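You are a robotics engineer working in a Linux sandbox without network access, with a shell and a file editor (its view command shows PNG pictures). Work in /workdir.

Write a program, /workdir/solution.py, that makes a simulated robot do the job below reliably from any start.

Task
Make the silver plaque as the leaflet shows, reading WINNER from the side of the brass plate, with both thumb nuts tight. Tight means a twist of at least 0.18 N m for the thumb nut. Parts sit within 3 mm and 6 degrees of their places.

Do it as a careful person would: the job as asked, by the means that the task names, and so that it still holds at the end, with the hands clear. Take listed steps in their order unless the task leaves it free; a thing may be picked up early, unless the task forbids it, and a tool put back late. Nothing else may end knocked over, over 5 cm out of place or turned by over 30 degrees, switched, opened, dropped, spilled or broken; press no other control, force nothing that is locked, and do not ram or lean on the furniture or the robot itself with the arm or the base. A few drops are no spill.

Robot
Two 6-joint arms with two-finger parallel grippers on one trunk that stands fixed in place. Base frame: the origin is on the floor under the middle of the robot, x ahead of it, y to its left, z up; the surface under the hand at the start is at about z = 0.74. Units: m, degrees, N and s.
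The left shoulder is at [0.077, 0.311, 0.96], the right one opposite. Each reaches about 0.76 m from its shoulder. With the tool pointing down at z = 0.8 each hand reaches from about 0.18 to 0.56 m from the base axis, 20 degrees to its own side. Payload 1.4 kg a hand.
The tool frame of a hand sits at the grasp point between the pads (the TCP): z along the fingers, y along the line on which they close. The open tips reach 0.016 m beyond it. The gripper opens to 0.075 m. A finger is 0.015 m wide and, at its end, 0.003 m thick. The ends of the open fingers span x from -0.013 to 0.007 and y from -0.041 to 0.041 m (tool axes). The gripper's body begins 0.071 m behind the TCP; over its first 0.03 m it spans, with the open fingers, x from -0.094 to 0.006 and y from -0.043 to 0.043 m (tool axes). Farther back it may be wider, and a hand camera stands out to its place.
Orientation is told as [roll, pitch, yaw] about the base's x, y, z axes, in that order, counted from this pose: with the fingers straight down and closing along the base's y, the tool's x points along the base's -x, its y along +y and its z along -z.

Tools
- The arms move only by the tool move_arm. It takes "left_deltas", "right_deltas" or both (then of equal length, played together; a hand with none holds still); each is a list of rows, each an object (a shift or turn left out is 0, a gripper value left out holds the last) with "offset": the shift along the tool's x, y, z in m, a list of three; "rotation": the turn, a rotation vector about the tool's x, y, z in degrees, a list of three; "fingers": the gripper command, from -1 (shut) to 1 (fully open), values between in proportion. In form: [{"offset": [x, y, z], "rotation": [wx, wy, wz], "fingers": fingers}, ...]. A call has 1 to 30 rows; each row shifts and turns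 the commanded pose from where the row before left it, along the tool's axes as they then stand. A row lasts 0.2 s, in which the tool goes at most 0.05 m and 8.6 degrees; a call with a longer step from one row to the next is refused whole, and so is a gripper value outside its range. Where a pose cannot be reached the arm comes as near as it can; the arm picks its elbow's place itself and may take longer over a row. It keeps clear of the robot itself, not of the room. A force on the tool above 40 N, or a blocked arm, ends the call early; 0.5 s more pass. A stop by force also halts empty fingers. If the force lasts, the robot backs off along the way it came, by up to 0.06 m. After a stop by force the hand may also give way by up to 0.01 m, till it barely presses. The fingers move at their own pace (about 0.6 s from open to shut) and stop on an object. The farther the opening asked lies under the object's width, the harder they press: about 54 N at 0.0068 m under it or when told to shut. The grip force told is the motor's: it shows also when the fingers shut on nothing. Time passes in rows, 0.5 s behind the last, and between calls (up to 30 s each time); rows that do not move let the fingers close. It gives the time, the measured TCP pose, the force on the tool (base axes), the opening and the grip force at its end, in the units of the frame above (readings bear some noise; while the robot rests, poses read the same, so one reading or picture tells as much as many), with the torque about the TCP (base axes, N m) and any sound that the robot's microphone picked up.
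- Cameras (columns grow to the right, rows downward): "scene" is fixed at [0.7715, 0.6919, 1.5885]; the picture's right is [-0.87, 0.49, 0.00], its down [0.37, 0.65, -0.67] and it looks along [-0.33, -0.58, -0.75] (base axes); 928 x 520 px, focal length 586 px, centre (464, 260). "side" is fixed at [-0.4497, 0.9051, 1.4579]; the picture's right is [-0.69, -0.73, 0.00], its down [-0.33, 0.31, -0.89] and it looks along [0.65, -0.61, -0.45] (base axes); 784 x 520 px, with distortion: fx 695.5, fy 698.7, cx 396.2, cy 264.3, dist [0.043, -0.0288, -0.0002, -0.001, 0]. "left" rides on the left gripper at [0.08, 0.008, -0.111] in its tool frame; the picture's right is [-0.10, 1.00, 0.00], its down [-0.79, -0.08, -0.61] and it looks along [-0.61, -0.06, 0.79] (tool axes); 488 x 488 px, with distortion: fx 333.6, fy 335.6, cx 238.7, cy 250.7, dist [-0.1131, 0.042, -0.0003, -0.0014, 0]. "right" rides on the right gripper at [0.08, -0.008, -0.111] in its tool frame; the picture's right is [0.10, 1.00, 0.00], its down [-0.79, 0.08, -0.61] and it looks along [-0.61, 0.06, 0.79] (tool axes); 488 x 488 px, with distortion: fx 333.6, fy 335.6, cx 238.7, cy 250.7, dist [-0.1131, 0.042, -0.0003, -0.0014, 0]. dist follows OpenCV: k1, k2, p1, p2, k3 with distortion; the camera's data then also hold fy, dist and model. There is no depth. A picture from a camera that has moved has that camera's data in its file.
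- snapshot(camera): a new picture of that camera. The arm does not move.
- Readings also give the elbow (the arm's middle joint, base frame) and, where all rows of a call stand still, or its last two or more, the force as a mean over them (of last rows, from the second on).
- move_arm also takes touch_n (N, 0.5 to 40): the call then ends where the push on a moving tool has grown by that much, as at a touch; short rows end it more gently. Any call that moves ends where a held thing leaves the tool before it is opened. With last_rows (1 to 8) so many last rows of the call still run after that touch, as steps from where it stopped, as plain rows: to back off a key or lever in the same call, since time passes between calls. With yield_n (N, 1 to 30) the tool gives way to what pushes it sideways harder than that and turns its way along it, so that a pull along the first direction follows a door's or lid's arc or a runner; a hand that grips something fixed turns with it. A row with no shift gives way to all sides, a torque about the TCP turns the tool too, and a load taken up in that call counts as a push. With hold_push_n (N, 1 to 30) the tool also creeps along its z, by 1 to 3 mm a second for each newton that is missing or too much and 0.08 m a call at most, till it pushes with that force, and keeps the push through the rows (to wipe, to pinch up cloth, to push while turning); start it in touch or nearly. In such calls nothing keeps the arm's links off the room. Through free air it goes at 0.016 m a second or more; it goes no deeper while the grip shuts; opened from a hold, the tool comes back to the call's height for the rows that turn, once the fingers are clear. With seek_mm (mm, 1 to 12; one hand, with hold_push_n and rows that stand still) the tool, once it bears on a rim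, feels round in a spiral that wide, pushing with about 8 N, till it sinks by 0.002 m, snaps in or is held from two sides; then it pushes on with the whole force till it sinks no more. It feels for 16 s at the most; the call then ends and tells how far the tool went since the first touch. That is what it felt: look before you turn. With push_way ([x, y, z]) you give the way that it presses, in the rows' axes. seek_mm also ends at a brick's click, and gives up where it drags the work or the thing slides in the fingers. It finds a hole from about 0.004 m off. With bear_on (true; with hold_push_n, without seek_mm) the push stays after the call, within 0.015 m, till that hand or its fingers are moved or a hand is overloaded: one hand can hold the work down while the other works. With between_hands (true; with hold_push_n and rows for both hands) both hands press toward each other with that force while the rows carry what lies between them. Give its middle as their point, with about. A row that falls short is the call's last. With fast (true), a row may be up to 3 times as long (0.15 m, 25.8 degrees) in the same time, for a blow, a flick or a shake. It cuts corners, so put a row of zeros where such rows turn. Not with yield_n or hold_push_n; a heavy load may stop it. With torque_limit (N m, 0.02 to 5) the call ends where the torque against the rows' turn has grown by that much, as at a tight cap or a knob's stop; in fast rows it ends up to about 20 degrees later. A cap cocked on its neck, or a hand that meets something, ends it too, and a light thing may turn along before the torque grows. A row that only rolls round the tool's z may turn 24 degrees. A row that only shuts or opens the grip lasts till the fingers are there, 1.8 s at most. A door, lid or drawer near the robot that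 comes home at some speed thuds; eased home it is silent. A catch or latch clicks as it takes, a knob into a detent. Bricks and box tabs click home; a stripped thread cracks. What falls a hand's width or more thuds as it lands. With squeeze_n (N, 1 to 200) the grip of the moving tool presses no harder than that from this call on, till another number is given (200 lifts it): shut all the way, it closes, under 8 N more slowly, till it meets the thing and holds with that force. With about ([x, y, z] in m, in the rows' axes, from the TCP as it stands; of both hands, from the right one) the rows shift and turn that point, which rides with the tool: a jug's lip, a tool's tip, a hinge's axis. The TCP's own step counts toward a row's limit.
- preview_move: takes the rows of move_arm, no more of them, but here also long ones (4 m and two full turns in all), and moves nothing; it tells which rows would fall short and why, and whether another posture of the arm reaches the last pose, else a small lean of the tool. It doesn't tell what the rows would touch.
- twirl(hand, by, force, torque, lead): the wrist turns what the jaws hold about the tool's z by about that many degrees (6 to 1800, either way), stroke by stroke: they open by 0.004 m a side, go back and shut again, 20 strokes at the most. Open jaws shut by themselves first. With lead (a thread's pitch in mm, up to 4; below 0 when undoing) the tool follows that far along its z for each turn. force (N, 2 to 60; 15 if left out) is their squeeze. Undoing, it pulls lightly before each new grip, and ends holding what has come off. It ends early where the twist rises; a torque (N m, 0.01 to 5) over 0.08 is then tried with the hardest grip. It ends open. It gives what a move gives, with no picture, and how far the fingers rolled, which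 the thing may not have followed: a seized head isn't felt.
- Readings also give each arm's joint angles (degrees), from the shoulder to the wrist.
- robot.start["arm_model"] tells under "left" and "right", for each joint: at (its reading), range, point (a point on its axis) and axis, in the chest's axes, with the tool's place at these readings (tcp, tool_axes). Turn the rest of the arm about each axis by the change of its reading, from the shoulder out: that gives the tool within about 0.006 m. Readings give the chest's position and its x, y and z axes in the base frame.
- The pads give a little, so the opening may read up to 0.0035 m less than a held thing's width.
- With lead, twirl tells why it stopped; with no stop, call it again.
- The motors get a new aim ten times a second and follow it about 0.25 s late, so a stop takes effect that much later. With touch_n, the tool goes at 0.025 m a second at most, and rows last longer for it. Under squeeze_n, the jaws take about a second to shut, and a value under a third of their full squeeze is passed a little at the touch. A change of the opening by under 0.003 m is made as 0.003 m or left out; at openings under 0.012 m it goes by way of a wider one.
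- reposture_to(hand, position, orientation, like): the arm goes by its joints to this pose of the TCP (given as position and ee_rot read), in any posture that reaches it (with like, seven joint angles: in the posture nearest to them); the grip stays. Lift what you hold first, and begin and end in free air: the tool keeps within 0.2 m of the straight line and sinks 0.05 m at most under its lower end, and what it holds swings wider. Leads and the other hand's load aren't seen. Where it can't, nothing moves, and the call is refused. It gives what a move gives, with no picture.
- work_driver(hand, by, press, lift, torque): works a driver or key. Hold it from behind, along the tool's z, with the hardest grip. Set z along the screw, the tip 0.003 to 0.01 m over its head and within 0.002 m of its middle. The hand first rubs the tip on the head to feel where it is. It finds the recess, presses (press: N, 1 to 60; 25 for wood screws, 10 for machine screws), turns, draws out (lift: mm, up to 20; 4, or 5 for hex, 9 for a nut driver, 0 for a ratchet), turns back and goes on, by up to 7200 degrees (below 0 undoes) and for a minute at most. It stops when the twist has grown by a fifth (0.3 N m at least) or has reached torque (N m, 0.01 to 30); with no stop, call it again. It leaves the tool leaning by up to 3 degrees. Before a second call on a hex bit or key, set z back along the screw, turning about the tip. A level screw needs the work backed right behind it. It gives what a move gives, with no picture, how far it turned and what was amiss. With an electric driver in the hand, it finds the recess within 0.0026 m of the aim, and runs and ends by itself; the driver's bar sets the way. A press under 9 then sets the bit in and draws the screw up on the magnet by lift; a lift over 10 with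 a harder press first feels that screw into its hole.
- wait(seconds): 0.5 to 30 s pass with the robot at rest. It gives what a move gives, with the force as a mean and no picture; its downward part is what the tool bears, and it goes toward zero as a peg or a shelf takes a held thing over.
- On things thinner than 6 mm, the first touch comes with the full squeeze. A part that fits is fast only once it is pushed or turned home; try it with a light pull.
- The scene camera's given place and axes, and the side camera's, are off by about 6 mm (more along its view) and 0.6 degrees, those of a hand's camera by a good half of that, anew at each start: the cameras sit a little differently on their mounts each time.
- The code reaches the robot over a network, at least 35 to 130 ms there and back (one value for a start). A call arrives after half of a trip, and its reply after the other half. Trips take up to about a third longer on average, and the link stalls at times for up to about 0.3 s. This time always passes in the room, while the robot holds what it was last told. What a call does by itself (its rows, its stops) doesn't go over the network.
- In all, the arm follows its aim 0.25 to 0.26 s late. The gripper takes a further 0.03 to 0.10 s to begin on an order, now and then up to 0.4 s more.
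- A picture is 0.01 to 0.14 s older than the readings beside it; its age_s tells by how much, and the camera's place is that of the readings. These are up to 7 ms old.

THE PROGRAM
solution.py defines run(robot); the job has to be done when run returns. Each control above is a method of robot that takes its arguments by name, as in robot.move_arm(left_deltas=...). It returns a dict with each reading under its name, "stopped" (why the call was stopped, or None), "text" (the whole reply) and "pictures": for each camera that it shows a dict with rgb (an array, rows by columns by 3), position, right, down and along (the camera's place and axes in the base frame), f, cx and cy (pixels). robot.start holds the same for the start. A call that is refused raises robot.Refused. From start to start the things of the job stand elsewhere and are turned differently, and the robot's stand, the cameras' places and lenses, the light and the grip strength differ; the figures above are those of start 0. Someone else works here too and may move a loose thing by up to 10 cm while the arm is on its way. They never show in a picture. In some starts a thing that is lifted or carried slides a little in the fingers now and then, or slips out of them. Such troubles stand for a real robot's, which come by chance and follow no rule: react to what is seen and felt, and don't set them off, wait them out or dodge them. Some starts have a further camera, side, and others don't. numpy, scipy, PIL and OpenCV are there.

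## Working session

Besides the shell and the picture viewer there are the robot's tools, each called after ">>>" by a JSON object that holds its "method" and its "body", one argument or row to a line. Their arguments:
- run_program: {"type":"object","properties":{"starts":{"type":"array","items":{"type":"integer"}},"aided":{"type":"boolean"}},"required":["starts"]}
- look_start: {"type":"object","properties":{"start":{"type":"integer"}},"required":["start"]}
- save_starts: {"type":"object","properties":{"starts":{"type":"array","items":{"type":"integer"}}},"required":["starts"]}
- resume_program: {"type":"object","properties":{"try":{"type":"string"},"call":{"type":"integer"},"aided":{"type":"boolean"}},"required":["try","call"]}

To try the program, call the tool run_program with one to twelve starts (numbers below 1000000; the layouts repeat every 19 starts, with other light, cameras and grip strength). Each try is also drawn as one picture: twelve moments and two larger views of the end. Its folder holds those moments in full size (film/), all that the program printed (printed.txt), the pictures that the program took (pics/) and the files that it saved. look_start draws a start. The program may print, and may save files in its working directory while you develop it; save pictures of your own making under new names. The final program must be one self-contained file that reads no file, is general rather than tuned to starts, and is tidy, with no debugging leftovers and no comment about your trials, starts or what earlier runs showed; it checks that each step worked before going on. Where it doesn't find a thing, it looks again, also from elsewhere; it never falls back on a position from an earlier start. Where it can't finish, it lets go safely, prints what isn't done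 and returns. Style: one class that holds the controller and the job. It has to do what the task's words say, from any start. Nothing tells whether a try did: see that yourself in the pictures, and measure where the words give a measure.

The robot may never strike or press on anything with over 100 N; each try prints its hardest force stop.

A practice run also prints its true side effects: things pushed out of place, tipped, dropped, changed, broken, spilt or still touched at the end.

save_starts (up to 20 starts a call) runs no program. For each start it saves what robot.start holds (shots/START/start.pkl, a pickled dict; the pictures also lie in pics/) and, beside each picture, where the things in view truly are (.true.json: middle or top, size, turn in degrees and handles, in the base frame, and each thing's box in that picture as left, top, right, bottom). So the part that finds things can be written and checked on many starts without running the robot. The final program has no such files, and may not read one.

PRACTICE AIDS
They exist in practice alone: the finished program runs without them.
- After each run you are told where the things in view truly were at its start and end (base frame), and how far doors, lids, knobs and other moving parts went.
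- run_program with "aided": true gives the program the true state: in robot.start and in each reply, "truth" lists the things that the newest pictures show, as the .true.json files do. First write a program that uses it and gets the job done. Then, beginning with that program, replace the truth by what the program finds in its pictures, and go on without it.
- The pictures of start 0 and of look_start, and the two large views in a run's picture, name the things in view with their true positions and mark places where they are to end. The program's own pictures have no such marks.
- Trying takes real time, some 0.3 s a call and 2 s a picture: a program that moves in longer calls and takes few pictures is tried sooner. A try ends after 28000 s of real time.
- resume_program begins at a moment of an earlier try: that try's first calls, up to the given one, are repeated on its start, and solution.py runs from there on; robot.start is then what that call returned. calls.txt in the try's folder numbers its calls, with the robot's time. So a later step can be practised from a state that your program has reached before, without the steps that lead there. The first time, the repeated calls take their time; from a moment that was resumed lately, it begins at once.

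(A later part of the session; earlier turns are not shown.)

```bash
cd /workdir; cat src/f_move.py
```

```text
    # ---------------------------------------------------------------- motion

    def call(self, control, **arguments):
        """Runs one of the robot's controls and takes in its readings."""
        self.state = getattr(self.robot, control)(**arguments)
        for hand in HANDS:
            self.take_readings(hand)
        return self.state

    def play(self, paths, openings=None, **options):
        """Sends joint aims, a list for each hand, as rows; False if the robot stopped early."""
        openings = openings or {}
        poses = {hand: [self.chain(hand, q)[0] for q in (self.arms[hand].aim, *path)] for hand, path in paths.items()}
        rows = {hand: [] for hand in paths}
        aims = {hand: [] for hand in paths}
        for k in range(max(map(len, paths.values()))):
            ends = {hand: [poses[hand][min(j, len(poses[hand]) - 1)] for j in (k, k + 1)] for hand in paths}
            gaps = {hand: gap(*ends[hand]) for hand in paths}
            parts = 1 + int(max(max(np.linalg.norm(six[:3]) / 0.049, np.linalg.norm(six[3:]) / (8.5 * DEG))
                                for six in gaps.values()) / (3 if options.get('fast') else 1))
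            for hand, part in product(paths, range(parts)):
                six = gap(step(gaps[hand] * part / parts), step(gaps[hand] * (part + 1) / parts))
                row = {'offset': six[:3].tolist(), 'rotation': (six[3:] / DEG).tolist()}
                if hand in openings:
                    row['fingers'] = float(np.clip(2 * openings[hand] / OPEN - 1, -1, 1))
                rows[hand].append(row)
                aims[hand].append(paths[hand][min(k, len(paths[hand]) - 1)])
        for first in range(0, len(next(iter(rows.values()))), 30):
            for hand in paths:
                self.arms[hand].aim = aims[hand][first:first + 30][-1]
            reply = self.call('move_arm', **{f'{hand}_deltas': rows[hand][first:first + 30] for hand in paths},
                              **options)
            if reply['stopped']:
                for hand in paths:
                    self.anchor(hand, self.arms[hand].q)
                return False
        for hand in paths:
            self.arms[hand].aim = paths[hand][-1]
        return True

    def anchor(self, hand, q):
        """Tells the robot its aim outright: after a stop it is unknown, and over many rows it drifts."""
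        self.arms[hand].aim = q.copy()
        pose = self.chain(hand, q)[0] @ DOWN
        with suppress(self.robot.Refused):
            self.call('reposture_to', hand=hand, position=pose[:3, 3].tolist(), like=np.insert(q / DEG, 2, 0).tolist(),
                      orientation=Rotation.from_matrix(pose[:3, :3]).as_euler('xyz', degrees=True).tolist())

    def give(self, hand, q, press):
        """How far the joints yield to the load, and to pressing down with that force."""
        pose, axes, points = self.chain(hand, q)
        return np.cross(axes, pose[:3, 3] - points)[:, 2] * (self.arms[hand].weight - press) / STIFFNESS

    def lead(self, hand, path, press):
        """Aims that run ahead of a joint path by as much as load and friction hold each joint back."""
        arm = self.arms[hand]
        changes = np.diff([arm.q, *path], axis=0)
        return [self.bounded(hand, q + self.give(hand, q, force) + arm.lag * np.tanh(change / (0.02 * DEG)))
                for q, change, force in zip(path, changes, np.broadcast_to(press, len(path)))]

    def follow(self, paths, openings=None, press=0, **options):
        """Goes along joint paths; an empty hand learns from its arrival how much the joints lag."""
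        starts = {hand: self.arms[hand].q for hand in paths}
        done = self.play({hand: self.lead(hand, path, press) for hand, path in paths.items()}, openings, **options)
        for hand, path in paths.items():
            arm = self.arms[hand]
            recent = path[-1] - [starts[hand], *path][max(0, len(path) - 3)]
            lag = (arm.aim - arm.q) * np.sign(recent)
            telling = (np.abs(recent) > 0.6 * DEG) & (lag > 0) & (lag < 2.5 * LAG)
            if done and not (arm.weight or np.any(press) or options):
                arm.lag = np.where(telling, arm.lag + 0.1 * (lag - arm.lag), arm.lag)
        return done

    def sweep(self, ways, **options):
        """Takes the tools through lists of true poses, one pose a row."""
        paths = {}
        for hand, poses in ways.items():
            arm = self.arms[hand]
            push = np.tanh((self.angles(hand, poses[-1], arm.push) - arm.q) / (0.1 * DEG))
            paths[hand] = [self.angles(hand, shift(*arm.trim) @ pose, push) for pose in poses]
        return self.follow(paths, **options)

    def glide(self, targets, pace=6, **options):
        """Moves the tools straight to true poses, by pace millimetres a row at most."""
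        gaps = {hand: gap(self.where(hand), target) for hand, target in targets.items()}
        count = 2 + int(max(np.linalg.norm(six * [1, 1, 1, 0.12, 0.12, 0.12]) for six in gaps.values()) / (pace * MM))
        return self.sweep({hand: [self.where(hand) @ step(six * k / count) for k in range(1, count + 1)]
                           for hand, six in gaps.items()}, **options)

    def nudge(self, shifts):
        """Shifts the tools sideways (tool axes) by the wrists alone, which go in finer steps than the arms."""
        paths = {}
        for hand, wanted in shifts.items():
            arm = self.arms[hand]
            change = np.zeros(6)
            change[3:5] = np.linalg.lstsq(self.tool(hand)[1][:2, 3:5], wanted[:2], rcond=0.2)[0]
            stuck = np.maximum(0.7 * arm.lag - (arm.aim - arm.q) * np.sign(change), 0)
            paths[hand] = [self.bounded(hand, arm.aim + 0.9 * change + stuck * np.tanh(change / (0.15 * DEG)))]
        return self.play(paths)

    def settle(self, targets, tolerance):
        """Corrects the tools' positions to a tolerance in millimetres; False if one stays far off."""
        for tries_left in range(5, -1, -1):
            misses = {hand: gap(self.where(hand), target)[:3] for hand, target in targets.items()}
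            coarse = [hand for hand, miss in misses.items() if abs(miss[2]) > 2.5 * MM or np.hypot(*miss[:2]) > 5 * MM]
            fine = {hand: miss for hand, miss in misses.items() if np.hypot(*miss[:2]) > tolerance * MM}
            if not tries_left or not (coarse or fine):
                return max(map(np.linalg.norm, misses.values())) < 4.5 * MM
            if not (self.glide({hand: targets[hand] for hand in coarse}) if coarse else self.nudge(fine)):
                return False

    def land(self, targets, heights):
        """Lowers the tools gently from heights (mm) above their targets, and trims later moves by what they miss."""
        done = self.glide({hand: shift(z=heights[hand]) @ target for hand, target in targets.items()}, 4) \
            and self.glide(targets, 4, press=0.3)
        for hand, target in targets.items():
            arm = self.arms[hand]
            miss = (self.where(hand) - target)[:3, 3] / MM
            self.say('   land', hand[0], heights[hand], 'miss', miss, 'trim', arm.trim)
            arm.trim = np.clip(arm.trim - 0.7 * miss[:2] * bool(heights[hand]), -6, 6)
        return done

    def sink(self, targets, heights):
        """Lands held holes on the studs, and circles those that stay up on the tips."""
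        if not self.land(targets, heights):
            return False
        ways = {hand: [offset @ target for offset in SPIRAL] for hand, target in targets.items()
                if heights[hand] and (self.where(hand) - target)[2, 3] > 4 * MM}
        return not ways or self.sweep(ways, press=0.4)

    def fingers(self, openings, **options):
        return self.play({hand: [self.arms[hand].aim] for hand in openings}, openings, **options)

    def held(self, hand):
        return [name for name, thing in self.things.items()
                if thing.parent == hand and hasattr(thing.model, 'points')]

    def clearance(self, hand, poses, opening, ignore=(), load=True):
        """The least distance (mm) of the hand and its load from all else, for each tool pose."""
        fingers = FINGER_POINTS + [0, opening / 2 * MM, 0]
        points = np.vstack([fingers, fingers * [1, -1, 1], PALM_POINTS] + [
            carry(self.things[name].local, self.things[name].model.points) for name in self.held(hand) if load])
        margins = np.zeros(len(points))
        margins[2 * len(fingers):][:len(PALM_POINTS)] = 6 * MM
        planes = self.planes([name for name in self.things if self.root(name) != hand and name not in ignore])
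        least = []
        for pose in poses:
            near = planes[(planes @ pose[:, 3]).max(1) < 0.25] @ pose
            distances = (near[..., :3] @ points.T + near[..., 3:]).max(1) - margins
            least.append(distances.min(initial=0.1) / MM)
        return np.array(least)

    def hoist(self, hand, q, height):
        """The posture with the arm swung up at the shoulder until the tool is at that height."""
        q = q.copy()
        for _ in range(40):
            if self.actual(hand, q)[0][2, 3] >= height:
                break
            q = self.bounded(hand, q + np.array([0, -1, 0, 0.6, 0, 0]) * DEG)
        return q

    def route(self, hand, goal, opening):
        """A joint path to the goal: the lowest one that keeps clear, else the clearest."""
        start = self.arms[hand].q
        best = (-np.inf, None)
        for height in (0, 0.82, 0.85, 0.88, 0.93, 1.0):
            corners = [start, self.hoist(hand, start, height), self.hoist(hand, goal, height), goal]
            path = []
            for a, b in zip(corners, corners[1:]):
                count = int(np.ceil(np.abs((b - a) * [1.9, 1.9, 1.6, 1, 1, 1]).max() / (6.5 * DEG)))
                path += [a + (b - a) * k / count for k in range(1, count + 1)]
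            path = path or [goal]
            poses = [self.actual(hand, q)[0] for q in (start, *path)]
            clear = self.clearance(hand, poses, opening)
            away = [np.linalg.norm(poses[end][:3, 3] - np.array(poses)[:, :3, 3], axis=1) / MM for end in (0, -1)]
            needed = np.minimum(26, np.minimum(clear[0] + 0.3 * away[0], clear[-1] + 0.3 * away[1]) - 4)
            margin = (clear - needed).min()
            if margin > best[0]:
                best = margin, path
            if margin >= 0:
                break
        return best[1]

    def travel(self, targets, openings=None):
        """Takes the tools round all obstacles to true poses."""
        paths = {}
        for hand, target in targets.items():
            opening = max(self.arms[hand].opening, (openings or {}).get(hand, 0))
            path = self.route(hand, self.angles(hand, target), opening)
            before = [self.arms[hand].q, *path][-2]
            paths[hand] = path[:-1] + [before + (path[-1] - before) * share for share in (0.6, 0.88, 1)]
        return self.follow(paths, openings)

    def park(self, *hands):
        targets = {hand: shift(270, 450 * self.arms[hand].side, 950) @ DOWN for hand in hands}
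        targets = {hand: pose for hand, pose in targets.items()
                   if np.linalg.norm(gap(self.where(hand), pose)[:3]) > 0.04}
        if targets:
            self.travel(targets)

    def vantage(self, hand, point, distance, facing=UP, yaw=None, tilt=None):
        """A tool pose that shows the point from about that distance (m), with its cost."""
        count = 1500
        angles = self.random.uniform([-140, -40, -35], [140, 45, 35], (count, 3))
        poses = np.array([turn('z', z) @ turn('y', -y) @ turn('x', x) @ DOWN for z, y, x in angles])
        cameras = poses @ self.things[f'{hand} camera'].local
        rays = np.c_[self.random.uniform([-0.2, -0.4], [0.2, -0.12], (count, 2)), np.ones(count)]
        rays = unit((cameras[:, :3, :3] @ rays[..., None])[..., 0])
        ranges = distance * self.random.uniform(1, 1.7, count)
        poses[:, :3, 3] = point - rays * ranges[:, None] - cameras[:, :3, 3]
        q, cost = self.postures(hand, poses)
        cost = cost + 2 * ranges / distance - 4 * np.minimum(-rays @ facing, 0.9) \
            + 0.4 * np.abs(q - self.arms[hand].q).max(1)
        for wanted, angle in zip((yaw, tilt), angles.T):
            cost += 0 if wanted is None else np.abs(angle - wanted) / 15
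        for k in np.argsort(cost)[:150]:
            if np.isfinite(cost[k]) and self.clearance(hand, poses[k:k + 1], OPEN)[0] > 24:
                return poses[k], cost[k]
        return None, np.inf

    def inspect(self, point, distance, hands=HANDS, facing=UP):
        """Looks at a point, from where it faces, with the hand that does it best; gives the view, or None."""
        options = {hand: self.vantage(hand, point, distance, facing) for hand in hands}
        hand = min(options, key=lambda name: options[name][1])
        if options[hand][0] is None:
            return None
        self.park(HANDS[hand == 'left'])
        self.travel({hand: options[hand][0]}, {hand: OPEN})
        view = self.snapshot(hand)
        view.sights = self.study(view)
        return view

    # ----------------------------------------------------------------- survey

    def on_bench(self, x, y, z=0):
        """A point in the base frame, from millimetres along the row and away from the rest's middle."""
        return (self.where('bench') @ shift(x, y, z))[:3, 3]

    def find_bench(self, views):
        """Places the work's furniture by the red strip; False if the pictures do not show it."""
        points = []
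        for view in views:
            r, g, b = np.moveaxis(cv2.GaussianBlur(view.rgb, (0, 0), 1), 2, 0)
            count, labels, stats, _ = cv2.connectedComponentsWithStats(np.uint8((r > 2 * g) & (r > 1.8 * b) & (r > 50)))
            if count > 1 and stats[1:, 4].max() > 1200:
                pieces = 1 + np.flatnonzero(stats[1:, 4] > 0.3 * stats[1:, 4].max())
                points.append(self.back_project(view, np.argwhere(np.isin(labels, pieces))[:, ::-1], TABLE + 0.029))
        if not points:
            return False
        x = np.mean([np.median(cloud_[:, 0]) for cloud_ in points])
        low, high = np.percentile(np.vstack(points)[:, 1], [1, 99])
        if high - low < 0.28:
            return False
        self.add('bench', 'camera', None, shift(x / MM - 43, (low + high) / 2 / MM, TABLE / MM + 9) @ turn('z', -90),
                 spread([15, 15, 0.1], [0.02, 0.02, 1]))
        for name, y, z in (('rest', 0, 0), ('mat', 0, 0), ('leaflet', 0, 0),
                           ('window', -45, 12), ('backing', 43, 12), ('base', HOME, 24)):
            self.add(name, 'base 0' if name == 'base' else name, 'bench', shift(0, y, z),
                     spread([2, 2, 0.15], [0.1, 0.03, 0.5]) * (name in BIG))
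        return True

    def calibrate(self):
        """Finds the work, and learns the arms' errors from the strips as seen in different postures."""
        for x, y in ((350, 190), (420, 150), (300, 260)):
            self.travel({hand: shift(x, y * self.arms[hand].side, 970) @ DOWN for hand in HANDS},
                        dict.fromkeys(HANDS, OPEN))
            shots = [(self.snapshot(hand), self.state, self.arms[hand].aim) for hand in HANDS]
            if self.find_bench([shot[0] for shot in shots]):
                break
        else:
            return False
        prior = self.cov.copy()
        for view, _, _ in shots:
            self.study(view, search=False)
        for hand, other in (HANDS, HANDS[::-1]):
            side = self.arms[hand].side
            self.park(other)
            for along, distance, yaw, tilt in ((150, 0.24, 75, -10), (120, 0.2, 0, 30), (140, 0.19, -75, 0)):
                pose, _ = self.vantage(hand, self.on_bench(-side * along, 20, 20), distance, yaw=yaw * side, tilt=tilt)
                if pose is not None:
                    self.travel({hand: pose})
                    shots.append((self.snapshot(hand), self.state, self.arms[hand].aim))
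                    self.study(shots[-1][0], search=False)
        now = self.state, {hand: self.arms[hand].aim for hand in HANDS}
        for _ in range(2):
            size = len(prior)
            self.cov[:size, :size] = prior
            for view, self.state, self.arms[view.hand].aim in shots:
                self.take_readings(view.hand)
                self.fade_slack(view.hand)
                self.study(view, search=False)
        self.state = now[0]
        for hand in HANDS:
            self.arms[hand].aim = now[1][hand]
            self.take_readings(hand)
        return True

    def search(self, place, enough):
        """Looks over the table at a slant, beginning near a place, until enough is found."""
        spots = [self.on_bench(x, y, 10) for x in (-420, -280, -100, 100, 280, 420) for y in (-40, 110, 270)]
        for spot in sorted(spots, key=lambda point: np.linalg.norm(point - place)):
            if not enough():
                self.say('search', spot / MM)
                self.inspect(spot, 0.2, facing=self.random.choice(SLANTS))

    def survey(self):
        """Looks over both sides of the mat for the tiles and nuts, and further if some are missing."""
        def enough():
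            needed = ['nut', 'nut', *TILES.values()]
            return sum(max(needed.count(kind) - len(self.loose(kind)), 0) for kind in set(needed)) \
                <= len(self.loose('blank'))

        for hand in HANDS:
            for x, y in ((280, -40), (350, 40), (270, 110), (350, 190), (290, 260)):
                self.inspect(self.on_bench(-x * self.arms[hand].side, y, 10), 0.25, [hand])
        self.search(self.on_bench(420, 0), enough)
        self.say(self.loose())
        return bool(self.loose())

    def find(self, kind, place):
        """The loose part nearest to a place that is or may be of that kind; None if none is found."""
        def candidates():
            return self.loose(kind) or self.loose('blank') * (kind != 'nut')

        self.search(place, candidates)
        return min(candidates(), key=lambda name: np.linalg.norm(self.middle(name) - place), default=None)

    def confirm(self, name):
        """Looks for a fitted part from two other places; True if it is where it should be."""
        self.say('RECOVER confirm', name)
        views = (self.inspect(self.middle(name), distance) for distance in (0.2, 0.16))
        return any(view and view.sights.get(name) for view in views)

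    def relocate(self, name):
        """Looks at both ends of a long thing, allowing ever more for its having moved; True once both are seen."""
        for reach in (8, 20, 45):
            seen = 0
            for hand in HANDS:
                end = self.where(name) @ shift(-150 * self.arms[hand].side)
                view = self.inspect(end[:3, 3], 0.22 + 2 * reach * MM, [hand])
                if view is not None:
                    seen += bool(view.sights[name]
                                 or self.track(view, name, spread([reach, reach, 6], [5, 2, reach / 3])))
            self.say('relocate', name, reach, seen)
            if seen == 2:
                return True
        return False
```

```bash
cd /workdir; cat src/d_vision.py; sed -n 1,264p src/c_core.py
```

```text
    # ---------------------------------------------------------- edge fitting

    @staticmethod
    def make_view(hand, picture):
        """A picture with one image for each colour that edges are sought in."""
        rgb = np.float32(picture['rgb'])
        r, g, b = np.moveaxis(rgb, 2, 0)
        layers = [r - np.maximum(g, b), rgb.min(2), b - 0.62 * (r + g), r, g - b - np.abs(r - g) / 2, r - g, rgb]
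        lens = np.array([[picture['f'], 0, picture['cx']], [0, picture['fy'], picture['cy']], [0, 0, 1]])
        return SimpleNamespace(hand=hand, camera=f'{hand} camera', rgb=rgb, lens=lens, soft={},
                               dist=np.array(picture['dist'], float), size=np.array(rgb.shape[1::-1]),
                               layers=[np.ascontiguousarray(np.maximum(layer, 0)) for layer in layers])

    @staticmethod
    def project(view, points):
        x, y = np.moveaxis(points[..., :2] / np.maximum(points[..., 2:], 1e-3), -1, 0)
        k1, k2, p1, p2 = view.dist[:4]
        square = np.minimum(x * x + y * y, 2)
        gain = 1 + k1 * square + k2 * square ** 2
        bent = np.stack([x * gain + 2 * p1 * x * y + p2 * (square + 2 * x * x),
                         y * gain + 2 * p2 * x * y + p1 * (square + 2 * y * y)], -1)
        return bent * np.diag(view.lens)[:2] + view.lens[:2, 2]

    def back_project(self, view, pixels, height):
        """The points at this height in the base frame that the pixels show."""
        rays = cv2.undistortPoints(np.array(pixels, float).reshape(-1, 1, 2), view.lens, view.dist)[:, 0]
        camera = self.where(view.camera)
        rays = np.c_[rays, np.ones(len(rays))] @ camera[:3, :3].T
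        return camera[:3, 3] + rays * (height - camera[2, 3]) / np.minimum(rays[:, 2:], -0.02)

    @staticmethod
    def hidden(points, planes, margin=0.0, skin=3 * MM):
        """Which points the solids hide from the origin; a margin makes the solids larger."""
        if not len(planes) or not len(points):
            return np.zeros(len(points), bool)
        slope = np.einsum('nk,hpk->nhp', points, planes[..., :3]) + 1e-12
        crossing = (margin - planes[..., 3]) / slope
        enter = np.where(slope < 0, crossing, 0).max(2)
        leave = np.where(slope > 0, crossing, np.inf).min(2)
        return (enter < np.minimum(leave, 1 - skin / np.linalg.norm(points, axis=1, keepdims=True))).any(1)

    def blockers(self, view, name=None):
        """The solids of the hands, and those of all else but the named thing, in the camera's frame."""
        hands = [other for other, thing in self.things.items() if thing.kind in ('palm', 'finger -1', 'finger 1')]
        others = [other for other, thing in self.things.items()
                  if other not in (name, *hands) and thing.kind != 'guard']
        return self.planes(hands, view.camera), self.planes(others, view.camera)

    def trace(self, view, edges, pose):
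        """Edge samples in the camera's frame, their pixels, and their outward normals in the picture."""
        points, along = carry(pose, edges[:, :3]), edges[:, 3:6] @ pose[:3, :3].T
        points = points + unit(np.cross(points, along)) * edges[:, 12:13]
        pixels = self.project(view, points)
        tangents = unit(self.project(view, points + 0.1 * MM * along) - pixels)
        return points, pixels, tangents[:, ::-1] * [-1, 1]

    @staticmethod
    def slopes(view, pose, points, normals):
        """How far the pixels go along the normals for a step of the pose."""
        depth = points[:, 2:]
        pull = np.c_[normals, -(normals * points[:, :2]).sum(1, keepdims=True) / depth] * view.lens[0, 0] / depth
        return np.c_[pull @ pose[:3, :3], np.cross(points - pose[:3, 3], pull) @ pose[:3, :3]]

    def visible(self, view, shape, pose, blockers):
        """The edge samples that the picture should show."""
        edges = shape.edges
        points, pixels, _ = self.trace(view, edges, pose)
        sight = unit(points) @ pose[:3, :3]
        seen, unseen = edges[:, 6:9], edges[:, 9:12]
        shown = (points[:, 2] > 0.03) & (pixels > 5).all(1) & (pixels < view.size - 6).all(1)
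        shown &= (sight * seen).sum(1) <= -0.2 * np.abs(seen).max(1)
        shown &= (sight * unseen).sum(1) >= 0.1 * np.abs(unseen).max(1)
        for planes, margin in ((shape.solids @ inv(pose), -0.6 * MM), (blockers[0], 0.3 * MM), (blockers[1], 0)):
            shown[shown] = ~self.hidden(points[shown], planes, margin)
        return edges[shown]

    @staticmethod
    def contrast(colour, inside, outside):
        """How much two values differ, as a share of their level, in the way that an edge should."""
        if colour == ANY:
            return np.linalg.norm(inside - outside, axis=-1) / (np.maximum(inside, outside).max(-1) + 30)
        return (inside - outside) / (np.maximum(inside, outside) + 12)

    def hunt(self, view, edges, pose, cov):
        """The pose that suits the picture best among ever closer random tries."""
        root = np.linalg.cholesky(cov + 1e-14 * np.eye(6))
        edges = edges[::len(edges) // 100 + 1]
        best, scale = np.zeros(6), 1.25
        for _ in range(5):
            now = pose @ step(root @ best)
            points, pixels, normals = self.trace(view, edges, now)
            moves = np.stack([self.slopes(view, now, points, np.tile(axis, (len(edges), 1))) @ root
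                              for axis in np.eye(2)], 1)
            blur = scale * np.sqrt((moves ** 2).sum((1, 2)).mean())
            if blur < 1.5:
                break
            tries = self.random.normal(size=(int(np.clip(8 * blur ** 2, 300, 9000)), 6)) * scale
            tries[0] = 0
            spots = np.float32(pixels + (tries @ moves.reshape(-1, 6).T).reshape(len(tries), -1, 2))
            reach = int(np.clip(blur / 6, 2, 5))
            score = -0.004 * len(edges) * ((best + tries) ** 2).sum(1)
            for colour in np.unique(edges[:, 13]).astype(int):
                if (colour, reach) not in view.soft:
                    view.soft[colour, reach] = cv2.GaussianBlur(view.layers[colour], (0, 0), reach / 2)
                chosen = edges[:, 13] == colour
                sides = [lookup(view.soft[colour, reach], spots[:, chosen] + way * reach * normals[chosen])
                         for way in (-1, 1)]
                score += np.minimum(self.contrast(colour, *sides), 0.35 if colour == ANY else 0.7).sum(1)
            best, scale = best + tries[score.argmax()], scale * 0.4
        return pose @ step(root @ best)

    def seek_edges(self, view, edges, pose, radius):
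        """Where the picture has each edge within a radius of pixels, and whether it has it at all."""
        _, pixels, normals = self.trace(view, edges, pose)
        offsets = np.arange(-radius - 2.5, radius + 2.6, 0.5)
        lines = pixels[:, None] + normals[:, None] * offsets[:, None]
        offsets, found = offsets[5:-5], np.zeros(len(edges), bool)
        for colour in np.unique(edges[:, 13]).astype(int):
            chosen = np.flatnonzero(edges[:, 13] == colour)
            along = (normals[chosen, ::-1] * [0.7, -0.7])[:, None]
            profile = sum(lookup(view.layers[colour], lines[chosen] + k * along) for k in (-1, 0, 1)) / 3
            drop = profile[:, :-2] - profile[:, 2:]
            drop = np.linalg.norm(drop, axis=-1) if colour == ANY else np.maximum(drop, 0)
            wide = self.contrast(colour, profile[:, 1:-9], profile[:, 9:-1])
            peak = (drop[:, 4:-4] * np.clip(wide, 0, 0.5) * np.exp(-0.7 * (offsets / radius) ** 2)).argmax(1)
            rows = np.arange(len(chosen))
            near = drop[rows[:, None], peak[:, None] + np.arange(9)]
            weights = np.maximum(near - 0.3 * near[:, 4:5], 0)
            place = offsets[peak] + weights @ np.linspace(-2, 2, 9) / (weights.sum(1) + 1e-9)
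            pixels[chosen] += normals[chosen] * (place - EDGE_BLOOM[colour])[:, None]
            found[chosen] = (near[:, 4] > 3) & (wide[rows, peak] > (0.1 if colour == ANY else 0.25))
        return pixels, normals, found

    def fit(self, view, shape, expected, cov, blockers):
        """Fits a model to the picture; None if too little of it is in sight."""
        edges = self.visible(view, shape, expected, blockers)
        if len(edges) < 14:
            return None
        pose = self.hunt(view, edges, expected, cov)
        prior = np.linalg.inv(cov + np.diag(spread(0.02, 0.005) ** 2))
        edges = self.visible(view, shape, pose, blockers)
        if len(edges) < 14:
            return None
        noise = EDGE_NOISE[edges[:, 13].astype(int)]
        for radius in (4, 3, 2, 2):
            targets, normals, found = self.seek_edges(view, edges, pose, radius)
            for _ in range(3):
                points, pixels, _ = self.trace(view, edges, pose)
                misses = ((pixels - targets) * normals).sum(1)
                slopes = self.slopes(view, pose, points, normals)
                weights = found / (noise ** 2 + (misses / radius) ** 2) / max(1, found.sum() / 30)
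                information, gradient = slopes.T * weights @ slopes, slopes.T * weights @ misses
                moved = gap(expected, pose)
                pose = pose @ step(-np.linalg.solve(information + prior, gradient + prior @ moved))
        good = found & (np.abs(misses) < 0.7 + noise)
        outline = good[edges[:, 13] == BLUE]
        share = min(good.mean(), outline.mean() + 0.15) if len(outline) > 12 else good.mean()
        return SimpleNamespace(pose=pose, information=information, pull=information @ moved - gradient,
                               share=share, count=good.sum(), strain=moved @ prior @ moved,
                               edges=edges, targets=targets, normals=normals, misses=misses, found=found,
                               blockers=blockers)

    def misread(self, view, thing, result):
        """Whether a part whose outline fits is a nut the other way up, or a tile with another sign."""
        if thing.kind == 'nut':
            flipped = self.fit(view, thing.model, result.pose @ shift(z=22) @ turn('y', 180),
                               np.diag(spread(2, 2) ** 2), result.blockers)
            return flipped is not None and flipped.count > 35 and flipped.share > result.share + 0.12
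        if thing.kind == 'blank':
            return self.likeness(view, result.pose @ FLIPS).max() > 0.6
        legible = (result.edges[:, 8] > 0).all() and len(result.edges) > 0.7 * (thing.model.edges[:, 8] > 0).sum()
        return thing.kind in STROKES and legible \
            and list(STROKES)[self.likeness(view, result.pose).argmax()] != thing.kind

    def track(self, view, name, doubt=None):
        """Corrects the filter by a thing's look: True if seen, False if missing, None if out of sight."""
        thing = self.things[name]
        expected, jacobian = self.relative(view.camera, name)
        blockers = self.blockers(view, name)
        if thing.kind == 'jaws':
            blockers = blockers[0][:0], blockers[1][:0]
        cov = jacobian @ self.cov @ jacobian.T + (0 if doubt is None else turned(doubt, thing.local))
        result = self.last = self.fit(view, thing.model, expected, cov, blockers)
        if result is None:
            return None
        if result.share < (0.5 if doubt is None else 0.6) or result.count < 12 or result.strain > 35:
            return False
        if self.misread(view, thing, result):
            return False
        if doubt is not None:
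            thing.local = thing.local @ inv(expected) @ result.pose
            self.loosen(name, doubt)
            return self.track(view, name)
        self.update(jacobian, result.information, result.pull)
        return True


class PlaqueMaker:
    """The controller and the job."""

    def __init__(self, robot):
        self.robot = robot
        self.state = robot.start
        self.random = np.random.default_rng(0)
        self.errors, self.cov = np.zeros(0), np.zeros((0, 0))
        self.arms, self.things, self.spare, self.found = {}, {}, [], 0
        self.burden, self.holds = None, {}
        for hand in HANDS:
            self.model_arm(hand)

    # ------------------------------------------------------------------ arms

    def model_arm(self, hand):
        """Sets up an arm's geometry, its unknown errors and what rides on its hand."""
        start = self.robot.start
        data = start['arm_model'][hand]
        chest, home = np.eye(4), np.eye(4)
        chest[:3] = np.array([*start['chest axes'], start['chest position']]).T
        home[:3] = np.array([*data['tool_axes'], data['tcp']]).T
        home = step(gap(np.eye(4), chest @ home))
        sigma = np.r_[np.full(6, 2.5 * DEG), np.array([0, 0.1, 0.15, 0.7, 1, 0.5]) * DEG, np.full(6, 0.08 * DEG),
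                      spread(8, 0.7), SLACK]
        arm = self.arms[hand] = SimpleNamespace(
            home=home, zero=np.array(data['at'])[JOINTS] * DEG, limits=np.array(data['range'])[JOINTS] * DEG,
            points=carry(chest, np.array(data['point'])[JOINTS]),
            axes=unit(np.array(data['axis'])[JOINTS] @ chest[:3, :3].T),
            slots=self.allot(sigma), lag=LAG.copy(), weight=0, trim=np.zeros(2), side=1 if hand == 'left' else -1)
        tool, axes, points = self.chain(hand, UPRIGHT)
        wrist = np.r_[points[5, :2], points[4, 2]]
        upper, fore = points[2] - points[1], points[3] - points[2]
        arm.shape = SimpleNamespace(
            foot=np.r_[points[0, :2], points[1, 2]], shoulder=points[1, 0] - points[0, 0],
            upper=np.hypot(*upper[::2]), fore=np.hypot(*fore[::2]), bend=np.arctan2(*fore[::2]),
            link=wrist[2] - points[3, 2], wrist=inv(tool) @ np.r_[wrist, 1], sense=np.sign(axes.sum(1)))
        arm.q = arm.looked = self.read_joints(hand)
        arm.aim = arm.q.copy()
        picture = start['pictures'][hand]
        camera = np.eye(4)
        camera[:3] = np.array([picture[key] for key in ('right', 'down', 'along', 'position')]).T
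        mount = step(gap(self.read_pose(hand), camera))
        self.add(f'{hand} camera', 'camera', hand, mount, spread(3.5, 0.4))
        for kind in ('palm', 'guard', 'jaws', 'finger -1', 'finger 1'):
            self.add(f'{hand} {kind}', kind, hand, np.eye(4), np.zeros(6))
        self.take_readings(hand)

    def read_pose(self, hand):
        roll, pitch, yaw = self.state[f'{hand}_ee_rot']
        pose = turn('z', yaw) @ turn('y', pitch) @ turn('x', roll) @ DOWN
        pose[:3, 3] = self.state[f'{hand}_position']
        return pose

    def read_joints(self, hand):
        """The joint readings, refined by the finer reading of the tool's pose."""
        q = np.array(self.state[f'{hand}_joint angles'])[JOINTS] * DEG
        return self.solve(lambda angles: self.nominal(hand, angles), self.read_pose(hand), q)[0]

    def take_readings(self, hand):
        arm = self.arms[hand]
        arm.q = self.read_joints(hand)
        arm.push = np.tanh((arm.aim - arm.q) / (0.1 * DEG))
        arm.opening = self.state[f'{hand}_gripper_width'] / MM
        arm.tool = None
        for side in (-1, 1):
            self.things[f'{hand} finger {side}'].local = shift(y=side * arm.opening / 2)

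    def chain(self, hand, q):
        """The tool's pose and the joints' axes and points at these angles."""
        arm = self.arms[hand]
        pose, axes, points = np.eye(4), np.zeros((6, 3)), np.zeros((6, 3))
        for k in range(6):
            axes[k] = pose[:3, :3] @ arm.axes[k]
            points[k] = pose[:3, :3] @ arm.points[k] + pose[:3, 3]
            joint = np.eye(4)
            joint[:3, :3] = cv2.Rodrigues(arm.axes[k] * (q[k] - arm.zero[k]))[0]
            joint[:3, 3] = arm.points[k] - joint[:3, :3] @ arm.points[k]
            pose = pose @ joint
        return pose @ arm.home, axes, points

    def nominal(self, hand, q):
        """The tool's pose as the robot reckons it, and its Jacobian in the tool's axes."""
        pose, axes, points = self.chain(hand, q)
        return pose, np.c_[np.cross(axes, pose[:3, 3] - points) @ pose[:3, :3], axes @ pose[:3, :3]].T

    def actual(self, hand, q, push=0):
        """The tool's true pose, with its Jacobian by the arm's errors.

        These are, six of each: the joints' offsets, their sag under the arm's weight,
        their backlash, the misplacement of the arm's foot, and a slack that fades.
        """
        arm = self.arms[hand]
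        offset, sag, backlash, foot, slack = self.errors[arm.slots].reshape(5, 6)
        pose, axes, points = self.chain(hand, q)
        centres = np.array([(points[1] + points[2]) / 2, (points[2] + points[3]) / 2, points[3], points[4],
                            *carry(pose, np.array([(-0.04, 0, -0.1), (0, 0, 0)]))])
        weights = np.triu(np.ones((6, 6)), -1) * [15, 10, 4.5, 4, 7.5, arm.weight]
        levers = weights @ centres - weights.sum(1)[:, None] * points
        load = axes[:, 1] * levers[:, 0] - axes[:, 0] * levers[:, 1]
        pose, jacobian = self.nominal(hand, q + offset + sag * load + backlash * push)
        stand = step(np.r_[arm.shape.foot, 0, 0, 0])
        reach = inv(stand) @ pose
        return (stand @ step(foot) @ reach @ step(slack),
                np.c_[jacobian, jacobian * load, jacobian * push, adjoint(reach), np.eye(6)])

    @staticmethod
    def solve(forward, target, q):
        """The angles near q at which forward gives the target, and what is left of the gap."""
        scale = np.array([1, 1, 1, 0.3, 0.3, 0.3])
        for _ in range(20):
            pose, jacobian = forward(q)
            error, jacobian = gap(pose, target) * scale, jacobian[:, :6] * scale[:, None]
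            if np.abs(error).max() < 2e-5:
                break
            change = np.linalg.solve(jacobian.T @ jacobian + 2e-5 * np.eye(6), jacobian.T @ error)
            q = q + change * min(1, 0.3 / np.abs(change).max())
        return q, np.linalg.norm(error)

    def postures(self, hand, poses):
        """Rough angles for an array of true tool poses, and a cost that is infinite out of reach."""
        arm = self.arms[hand]
        shape = arm.shape
        offset, _, _, foot, _ = self.errors[arm.slots].reshape(5, 6)
        poses = inv(step(np.r_[shape.foot, 0, 0, 0]) @ step(foot)) @ poses
        wrist = (poses @ shape.wrist)[..., :3]
        bearing = np.arctan2(wrist[..., 1], wrist[..., 0])
        cos, sin = np.cos(bearing)[..., None], np.sin(bearing)[..., None]
        ahead = poses[..., 0, :3] * cos + poses[..., 1, :3] * sin
        across = poses[..., 1, :3] * cos - poses[..., 0, :3] * sin
        pitch = np.arctan2(ahead[..., 2], poses[..., 2, 2]) % (2 * np.pi)
        out = np.hypot(wrist[..., 0], wrist[..., 1]) - shape.shoulder - shape.link * np.sin(pitch)
        up = wrist[..., 2] - shape.link * np.cos(pitch)
        span = np.hypot(out, up)
        elbow = np.arccos(np.clip((span ** 2 - shape.upper ** 2 - shape.fore ** 2)
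                                  / (2 * shape.upper * shape.fore), -1, 1))
        shoulder = np.arctan2(out, up) - np.arctan2(shape.fore * np.sin(elbow),
                                                    shape.upper + shape.fore * np.cos(elbow))
        q = np.stack([bearing, shoulder, elbow - shape.bend, pitch - shoulder - elbow + shape.bend,
                      -np.arcsin(np.clip(across[..., 2], -1, 1)), np.arctan2(across[..., 0], across[..., 1])], -1)
        q = q * shape.sense + UPRIGHT - offset
        room = np.minimum(q - arm.limits[:, 0], arm.limits[:, 1] - q).min(-1) / DEG
        spare = (shape.upper + shape.fore - span) / MM
        cost = np.exp(-np.maximum(room, 0) / 8) + 2 * np.exp(-np.maximum(spare, 0) / 18) \
            + 0.5 * (q[..., 4] - np.pi / 2) ** 2
        return q, np.where((room > 4) & (spare > 5) & (span > 0.16) & (out > 0.08), cost, np.inf)

    def angles(self, hand, pose, push=0):
        """The joint readings at which the tool truly has this pose, or the nearest that can be had."""
        arm = self.arms[hand]
        q = self.postures(hand, pose)[0]
        q[2] = max(q[2], 5 * DEG - arm.shape.bend)
        q = self.solve(lambda angles: self.actual(hand, angles, push), pose, q)[0]
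        return self.bounded(hand, q)

    def bounded(self, hand, q):
        arm = self.arms[hand]
        lower = arm.limits[:, 0] + 0.5 * DEG
        lower[2] = 8 * DEG - arm.shape.bend
        return np.clip(q, lower, arm.limits[:, 1] - 0.5 * DEG)

    # ------------------------------------------------------------- estimator

    def allot(self, sigma):
        """Room in the filter for further unknowns."""
        size = len(self.errors)
        self.errors = np.pad(self.errors, (0, len(sigma)))
        self.cov = np.pad(self.cov, (0, len(sigma))) + np.diag(np.pad(sigma, (size, 0)) ** 2)
        return slice(size, size + len(sigma))

    def add(self, name, kind, parent, local, sigma):
        slots = self.spare.pop() if self.spare else self.allot(np.zeros(6))
        self.things[name] = SimpleNamespace(kind=kind, model=MODELS[kind], slots=slots)
        self.attach(name, parent, sigma, local)

    def forget(self, name):
        self.spare.append(self.things.pop(name).slots)

    def attach(self, name, parent, sigma, local=None):
        """Lets a thing ride on a new parent, forgetting what tied it to the rest."""
        thing = self.things[name]
        thing.local = inv(self.where(parent)) @ self.where(name) if local is None else local
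        thing.parent = parent
        self.cov[thing.slots, :] = self.cov[:, thing.slots] = 0
        self.loosen(name, sigma)

    def loosen(self, name, sigma):
        """Adds doubt to a thing's pose, given along its parent's axes."""
        thing = self.things[name]
        self.cov[thing.slots, thing.slots] += turned(sigma, thing.local)

    def tool(self, hand):
        arm = self.arms[hand]
        if arm.tool is None:
            arm.tool = self.actual(hand, arm.q, arm.push)
        return arm.tool

    def where(self, name):
        """The pose of a thing or of a hand's tool in the base frame."""
        if name is None:
            return np.eye(4)
        if name in HANDS:
            return self.tool(name)[0]
        return self.where(self.things[name].parent) @ self.things[name].local

    def sensitivity(self, name):
        """How a pose changes, in its own axes, with the filter's unknowns."""
        jacobian = np.zeros((6, len(self.errors)))
        if name in HANDS:
            jacobian[:, self.arms[name].slots] = self.tool(name)[1]
        elif name is not None:
            thing = self.things[name]
            jacobian = adjoint(thing.local) @ self.sensitivity(thing.parent)
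            jacobian[:, thing.slots] += np.eye(6)
        return jacobian

    def relative(self, origin, name):
        """A thing's pose in another's frame, with its Jacobian."""
        pose = inv(self.where(origin)) @ self.where(name)
        return pose, self.sensitivity(name) - adjoint(pose) @ self.sensitivity(origin)

    def update(self, jacobian, information, pull):
        """Takes in a measurement of a pose, given in information form."""
        shared = self.cov @ jacobian.T
        gain = shared @ np.linalg.inv(np.eye(6) + information @ jacobian @ shared)
        self.cov -= gain @ information @ shared.T
        self.cov = (self.cov + self.cov.T) / 2
        change = gain @ pull
        for arm in self.arms.values():
            self.errors[arm.slots] += change[arm.slots]
            arm.tool = None
        for thing in self.things.values():
            thing.local = thing.local @ step(change[thing.slots])

    def lay_flat(self, name, height):
        """Takes in that a thing lies level on the bench, at that height."""
        pose, jacobian = self.relative('bench', name)
        information = np.diag([0, 0, 1, 1, 1, 0] / spread(0.15, [0.1, 0.03, 1]) ** 2)
        self.update(jacobian, information, information @ gap(pose, level(pose, height)))

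    def fade_slack(self, hand):
        """What was learnt about an arm's slack holds only near where it was learnt."""
        arm = self.arms[hand]
        keep = np.exp(-np.sqrt(np.abs(arm.q - arm.looked).max() / (25 * DEG)))
        slots = slice(arm.slots.stop - 6, arm.slots.stop)
        self.errors[slots] *= keep
        self.cov[slots, :] *= keep
        self.cov[:, slots] *= keep
        self.cov[slots, slots] += np.diag(SLACK ** 2) * (1 - keep ** 2)
        arm.looked, arm.tool = arm.q, None

    def root(self, name):
        """The hand that a thing rides on, if any."""
        while name in self.things:
            name = self.things[name].parent
        return name

    def planes(self, names, origin=None):
        """The solids of these things, as planes in the frame of origin."""
        frame = self.where(origin)
        return np.concatenate([np.zeros((0, 10, 4))] + [
            self.things[name].model.solids @ (inv(self.where(name)) @ frame) for name in names])
```

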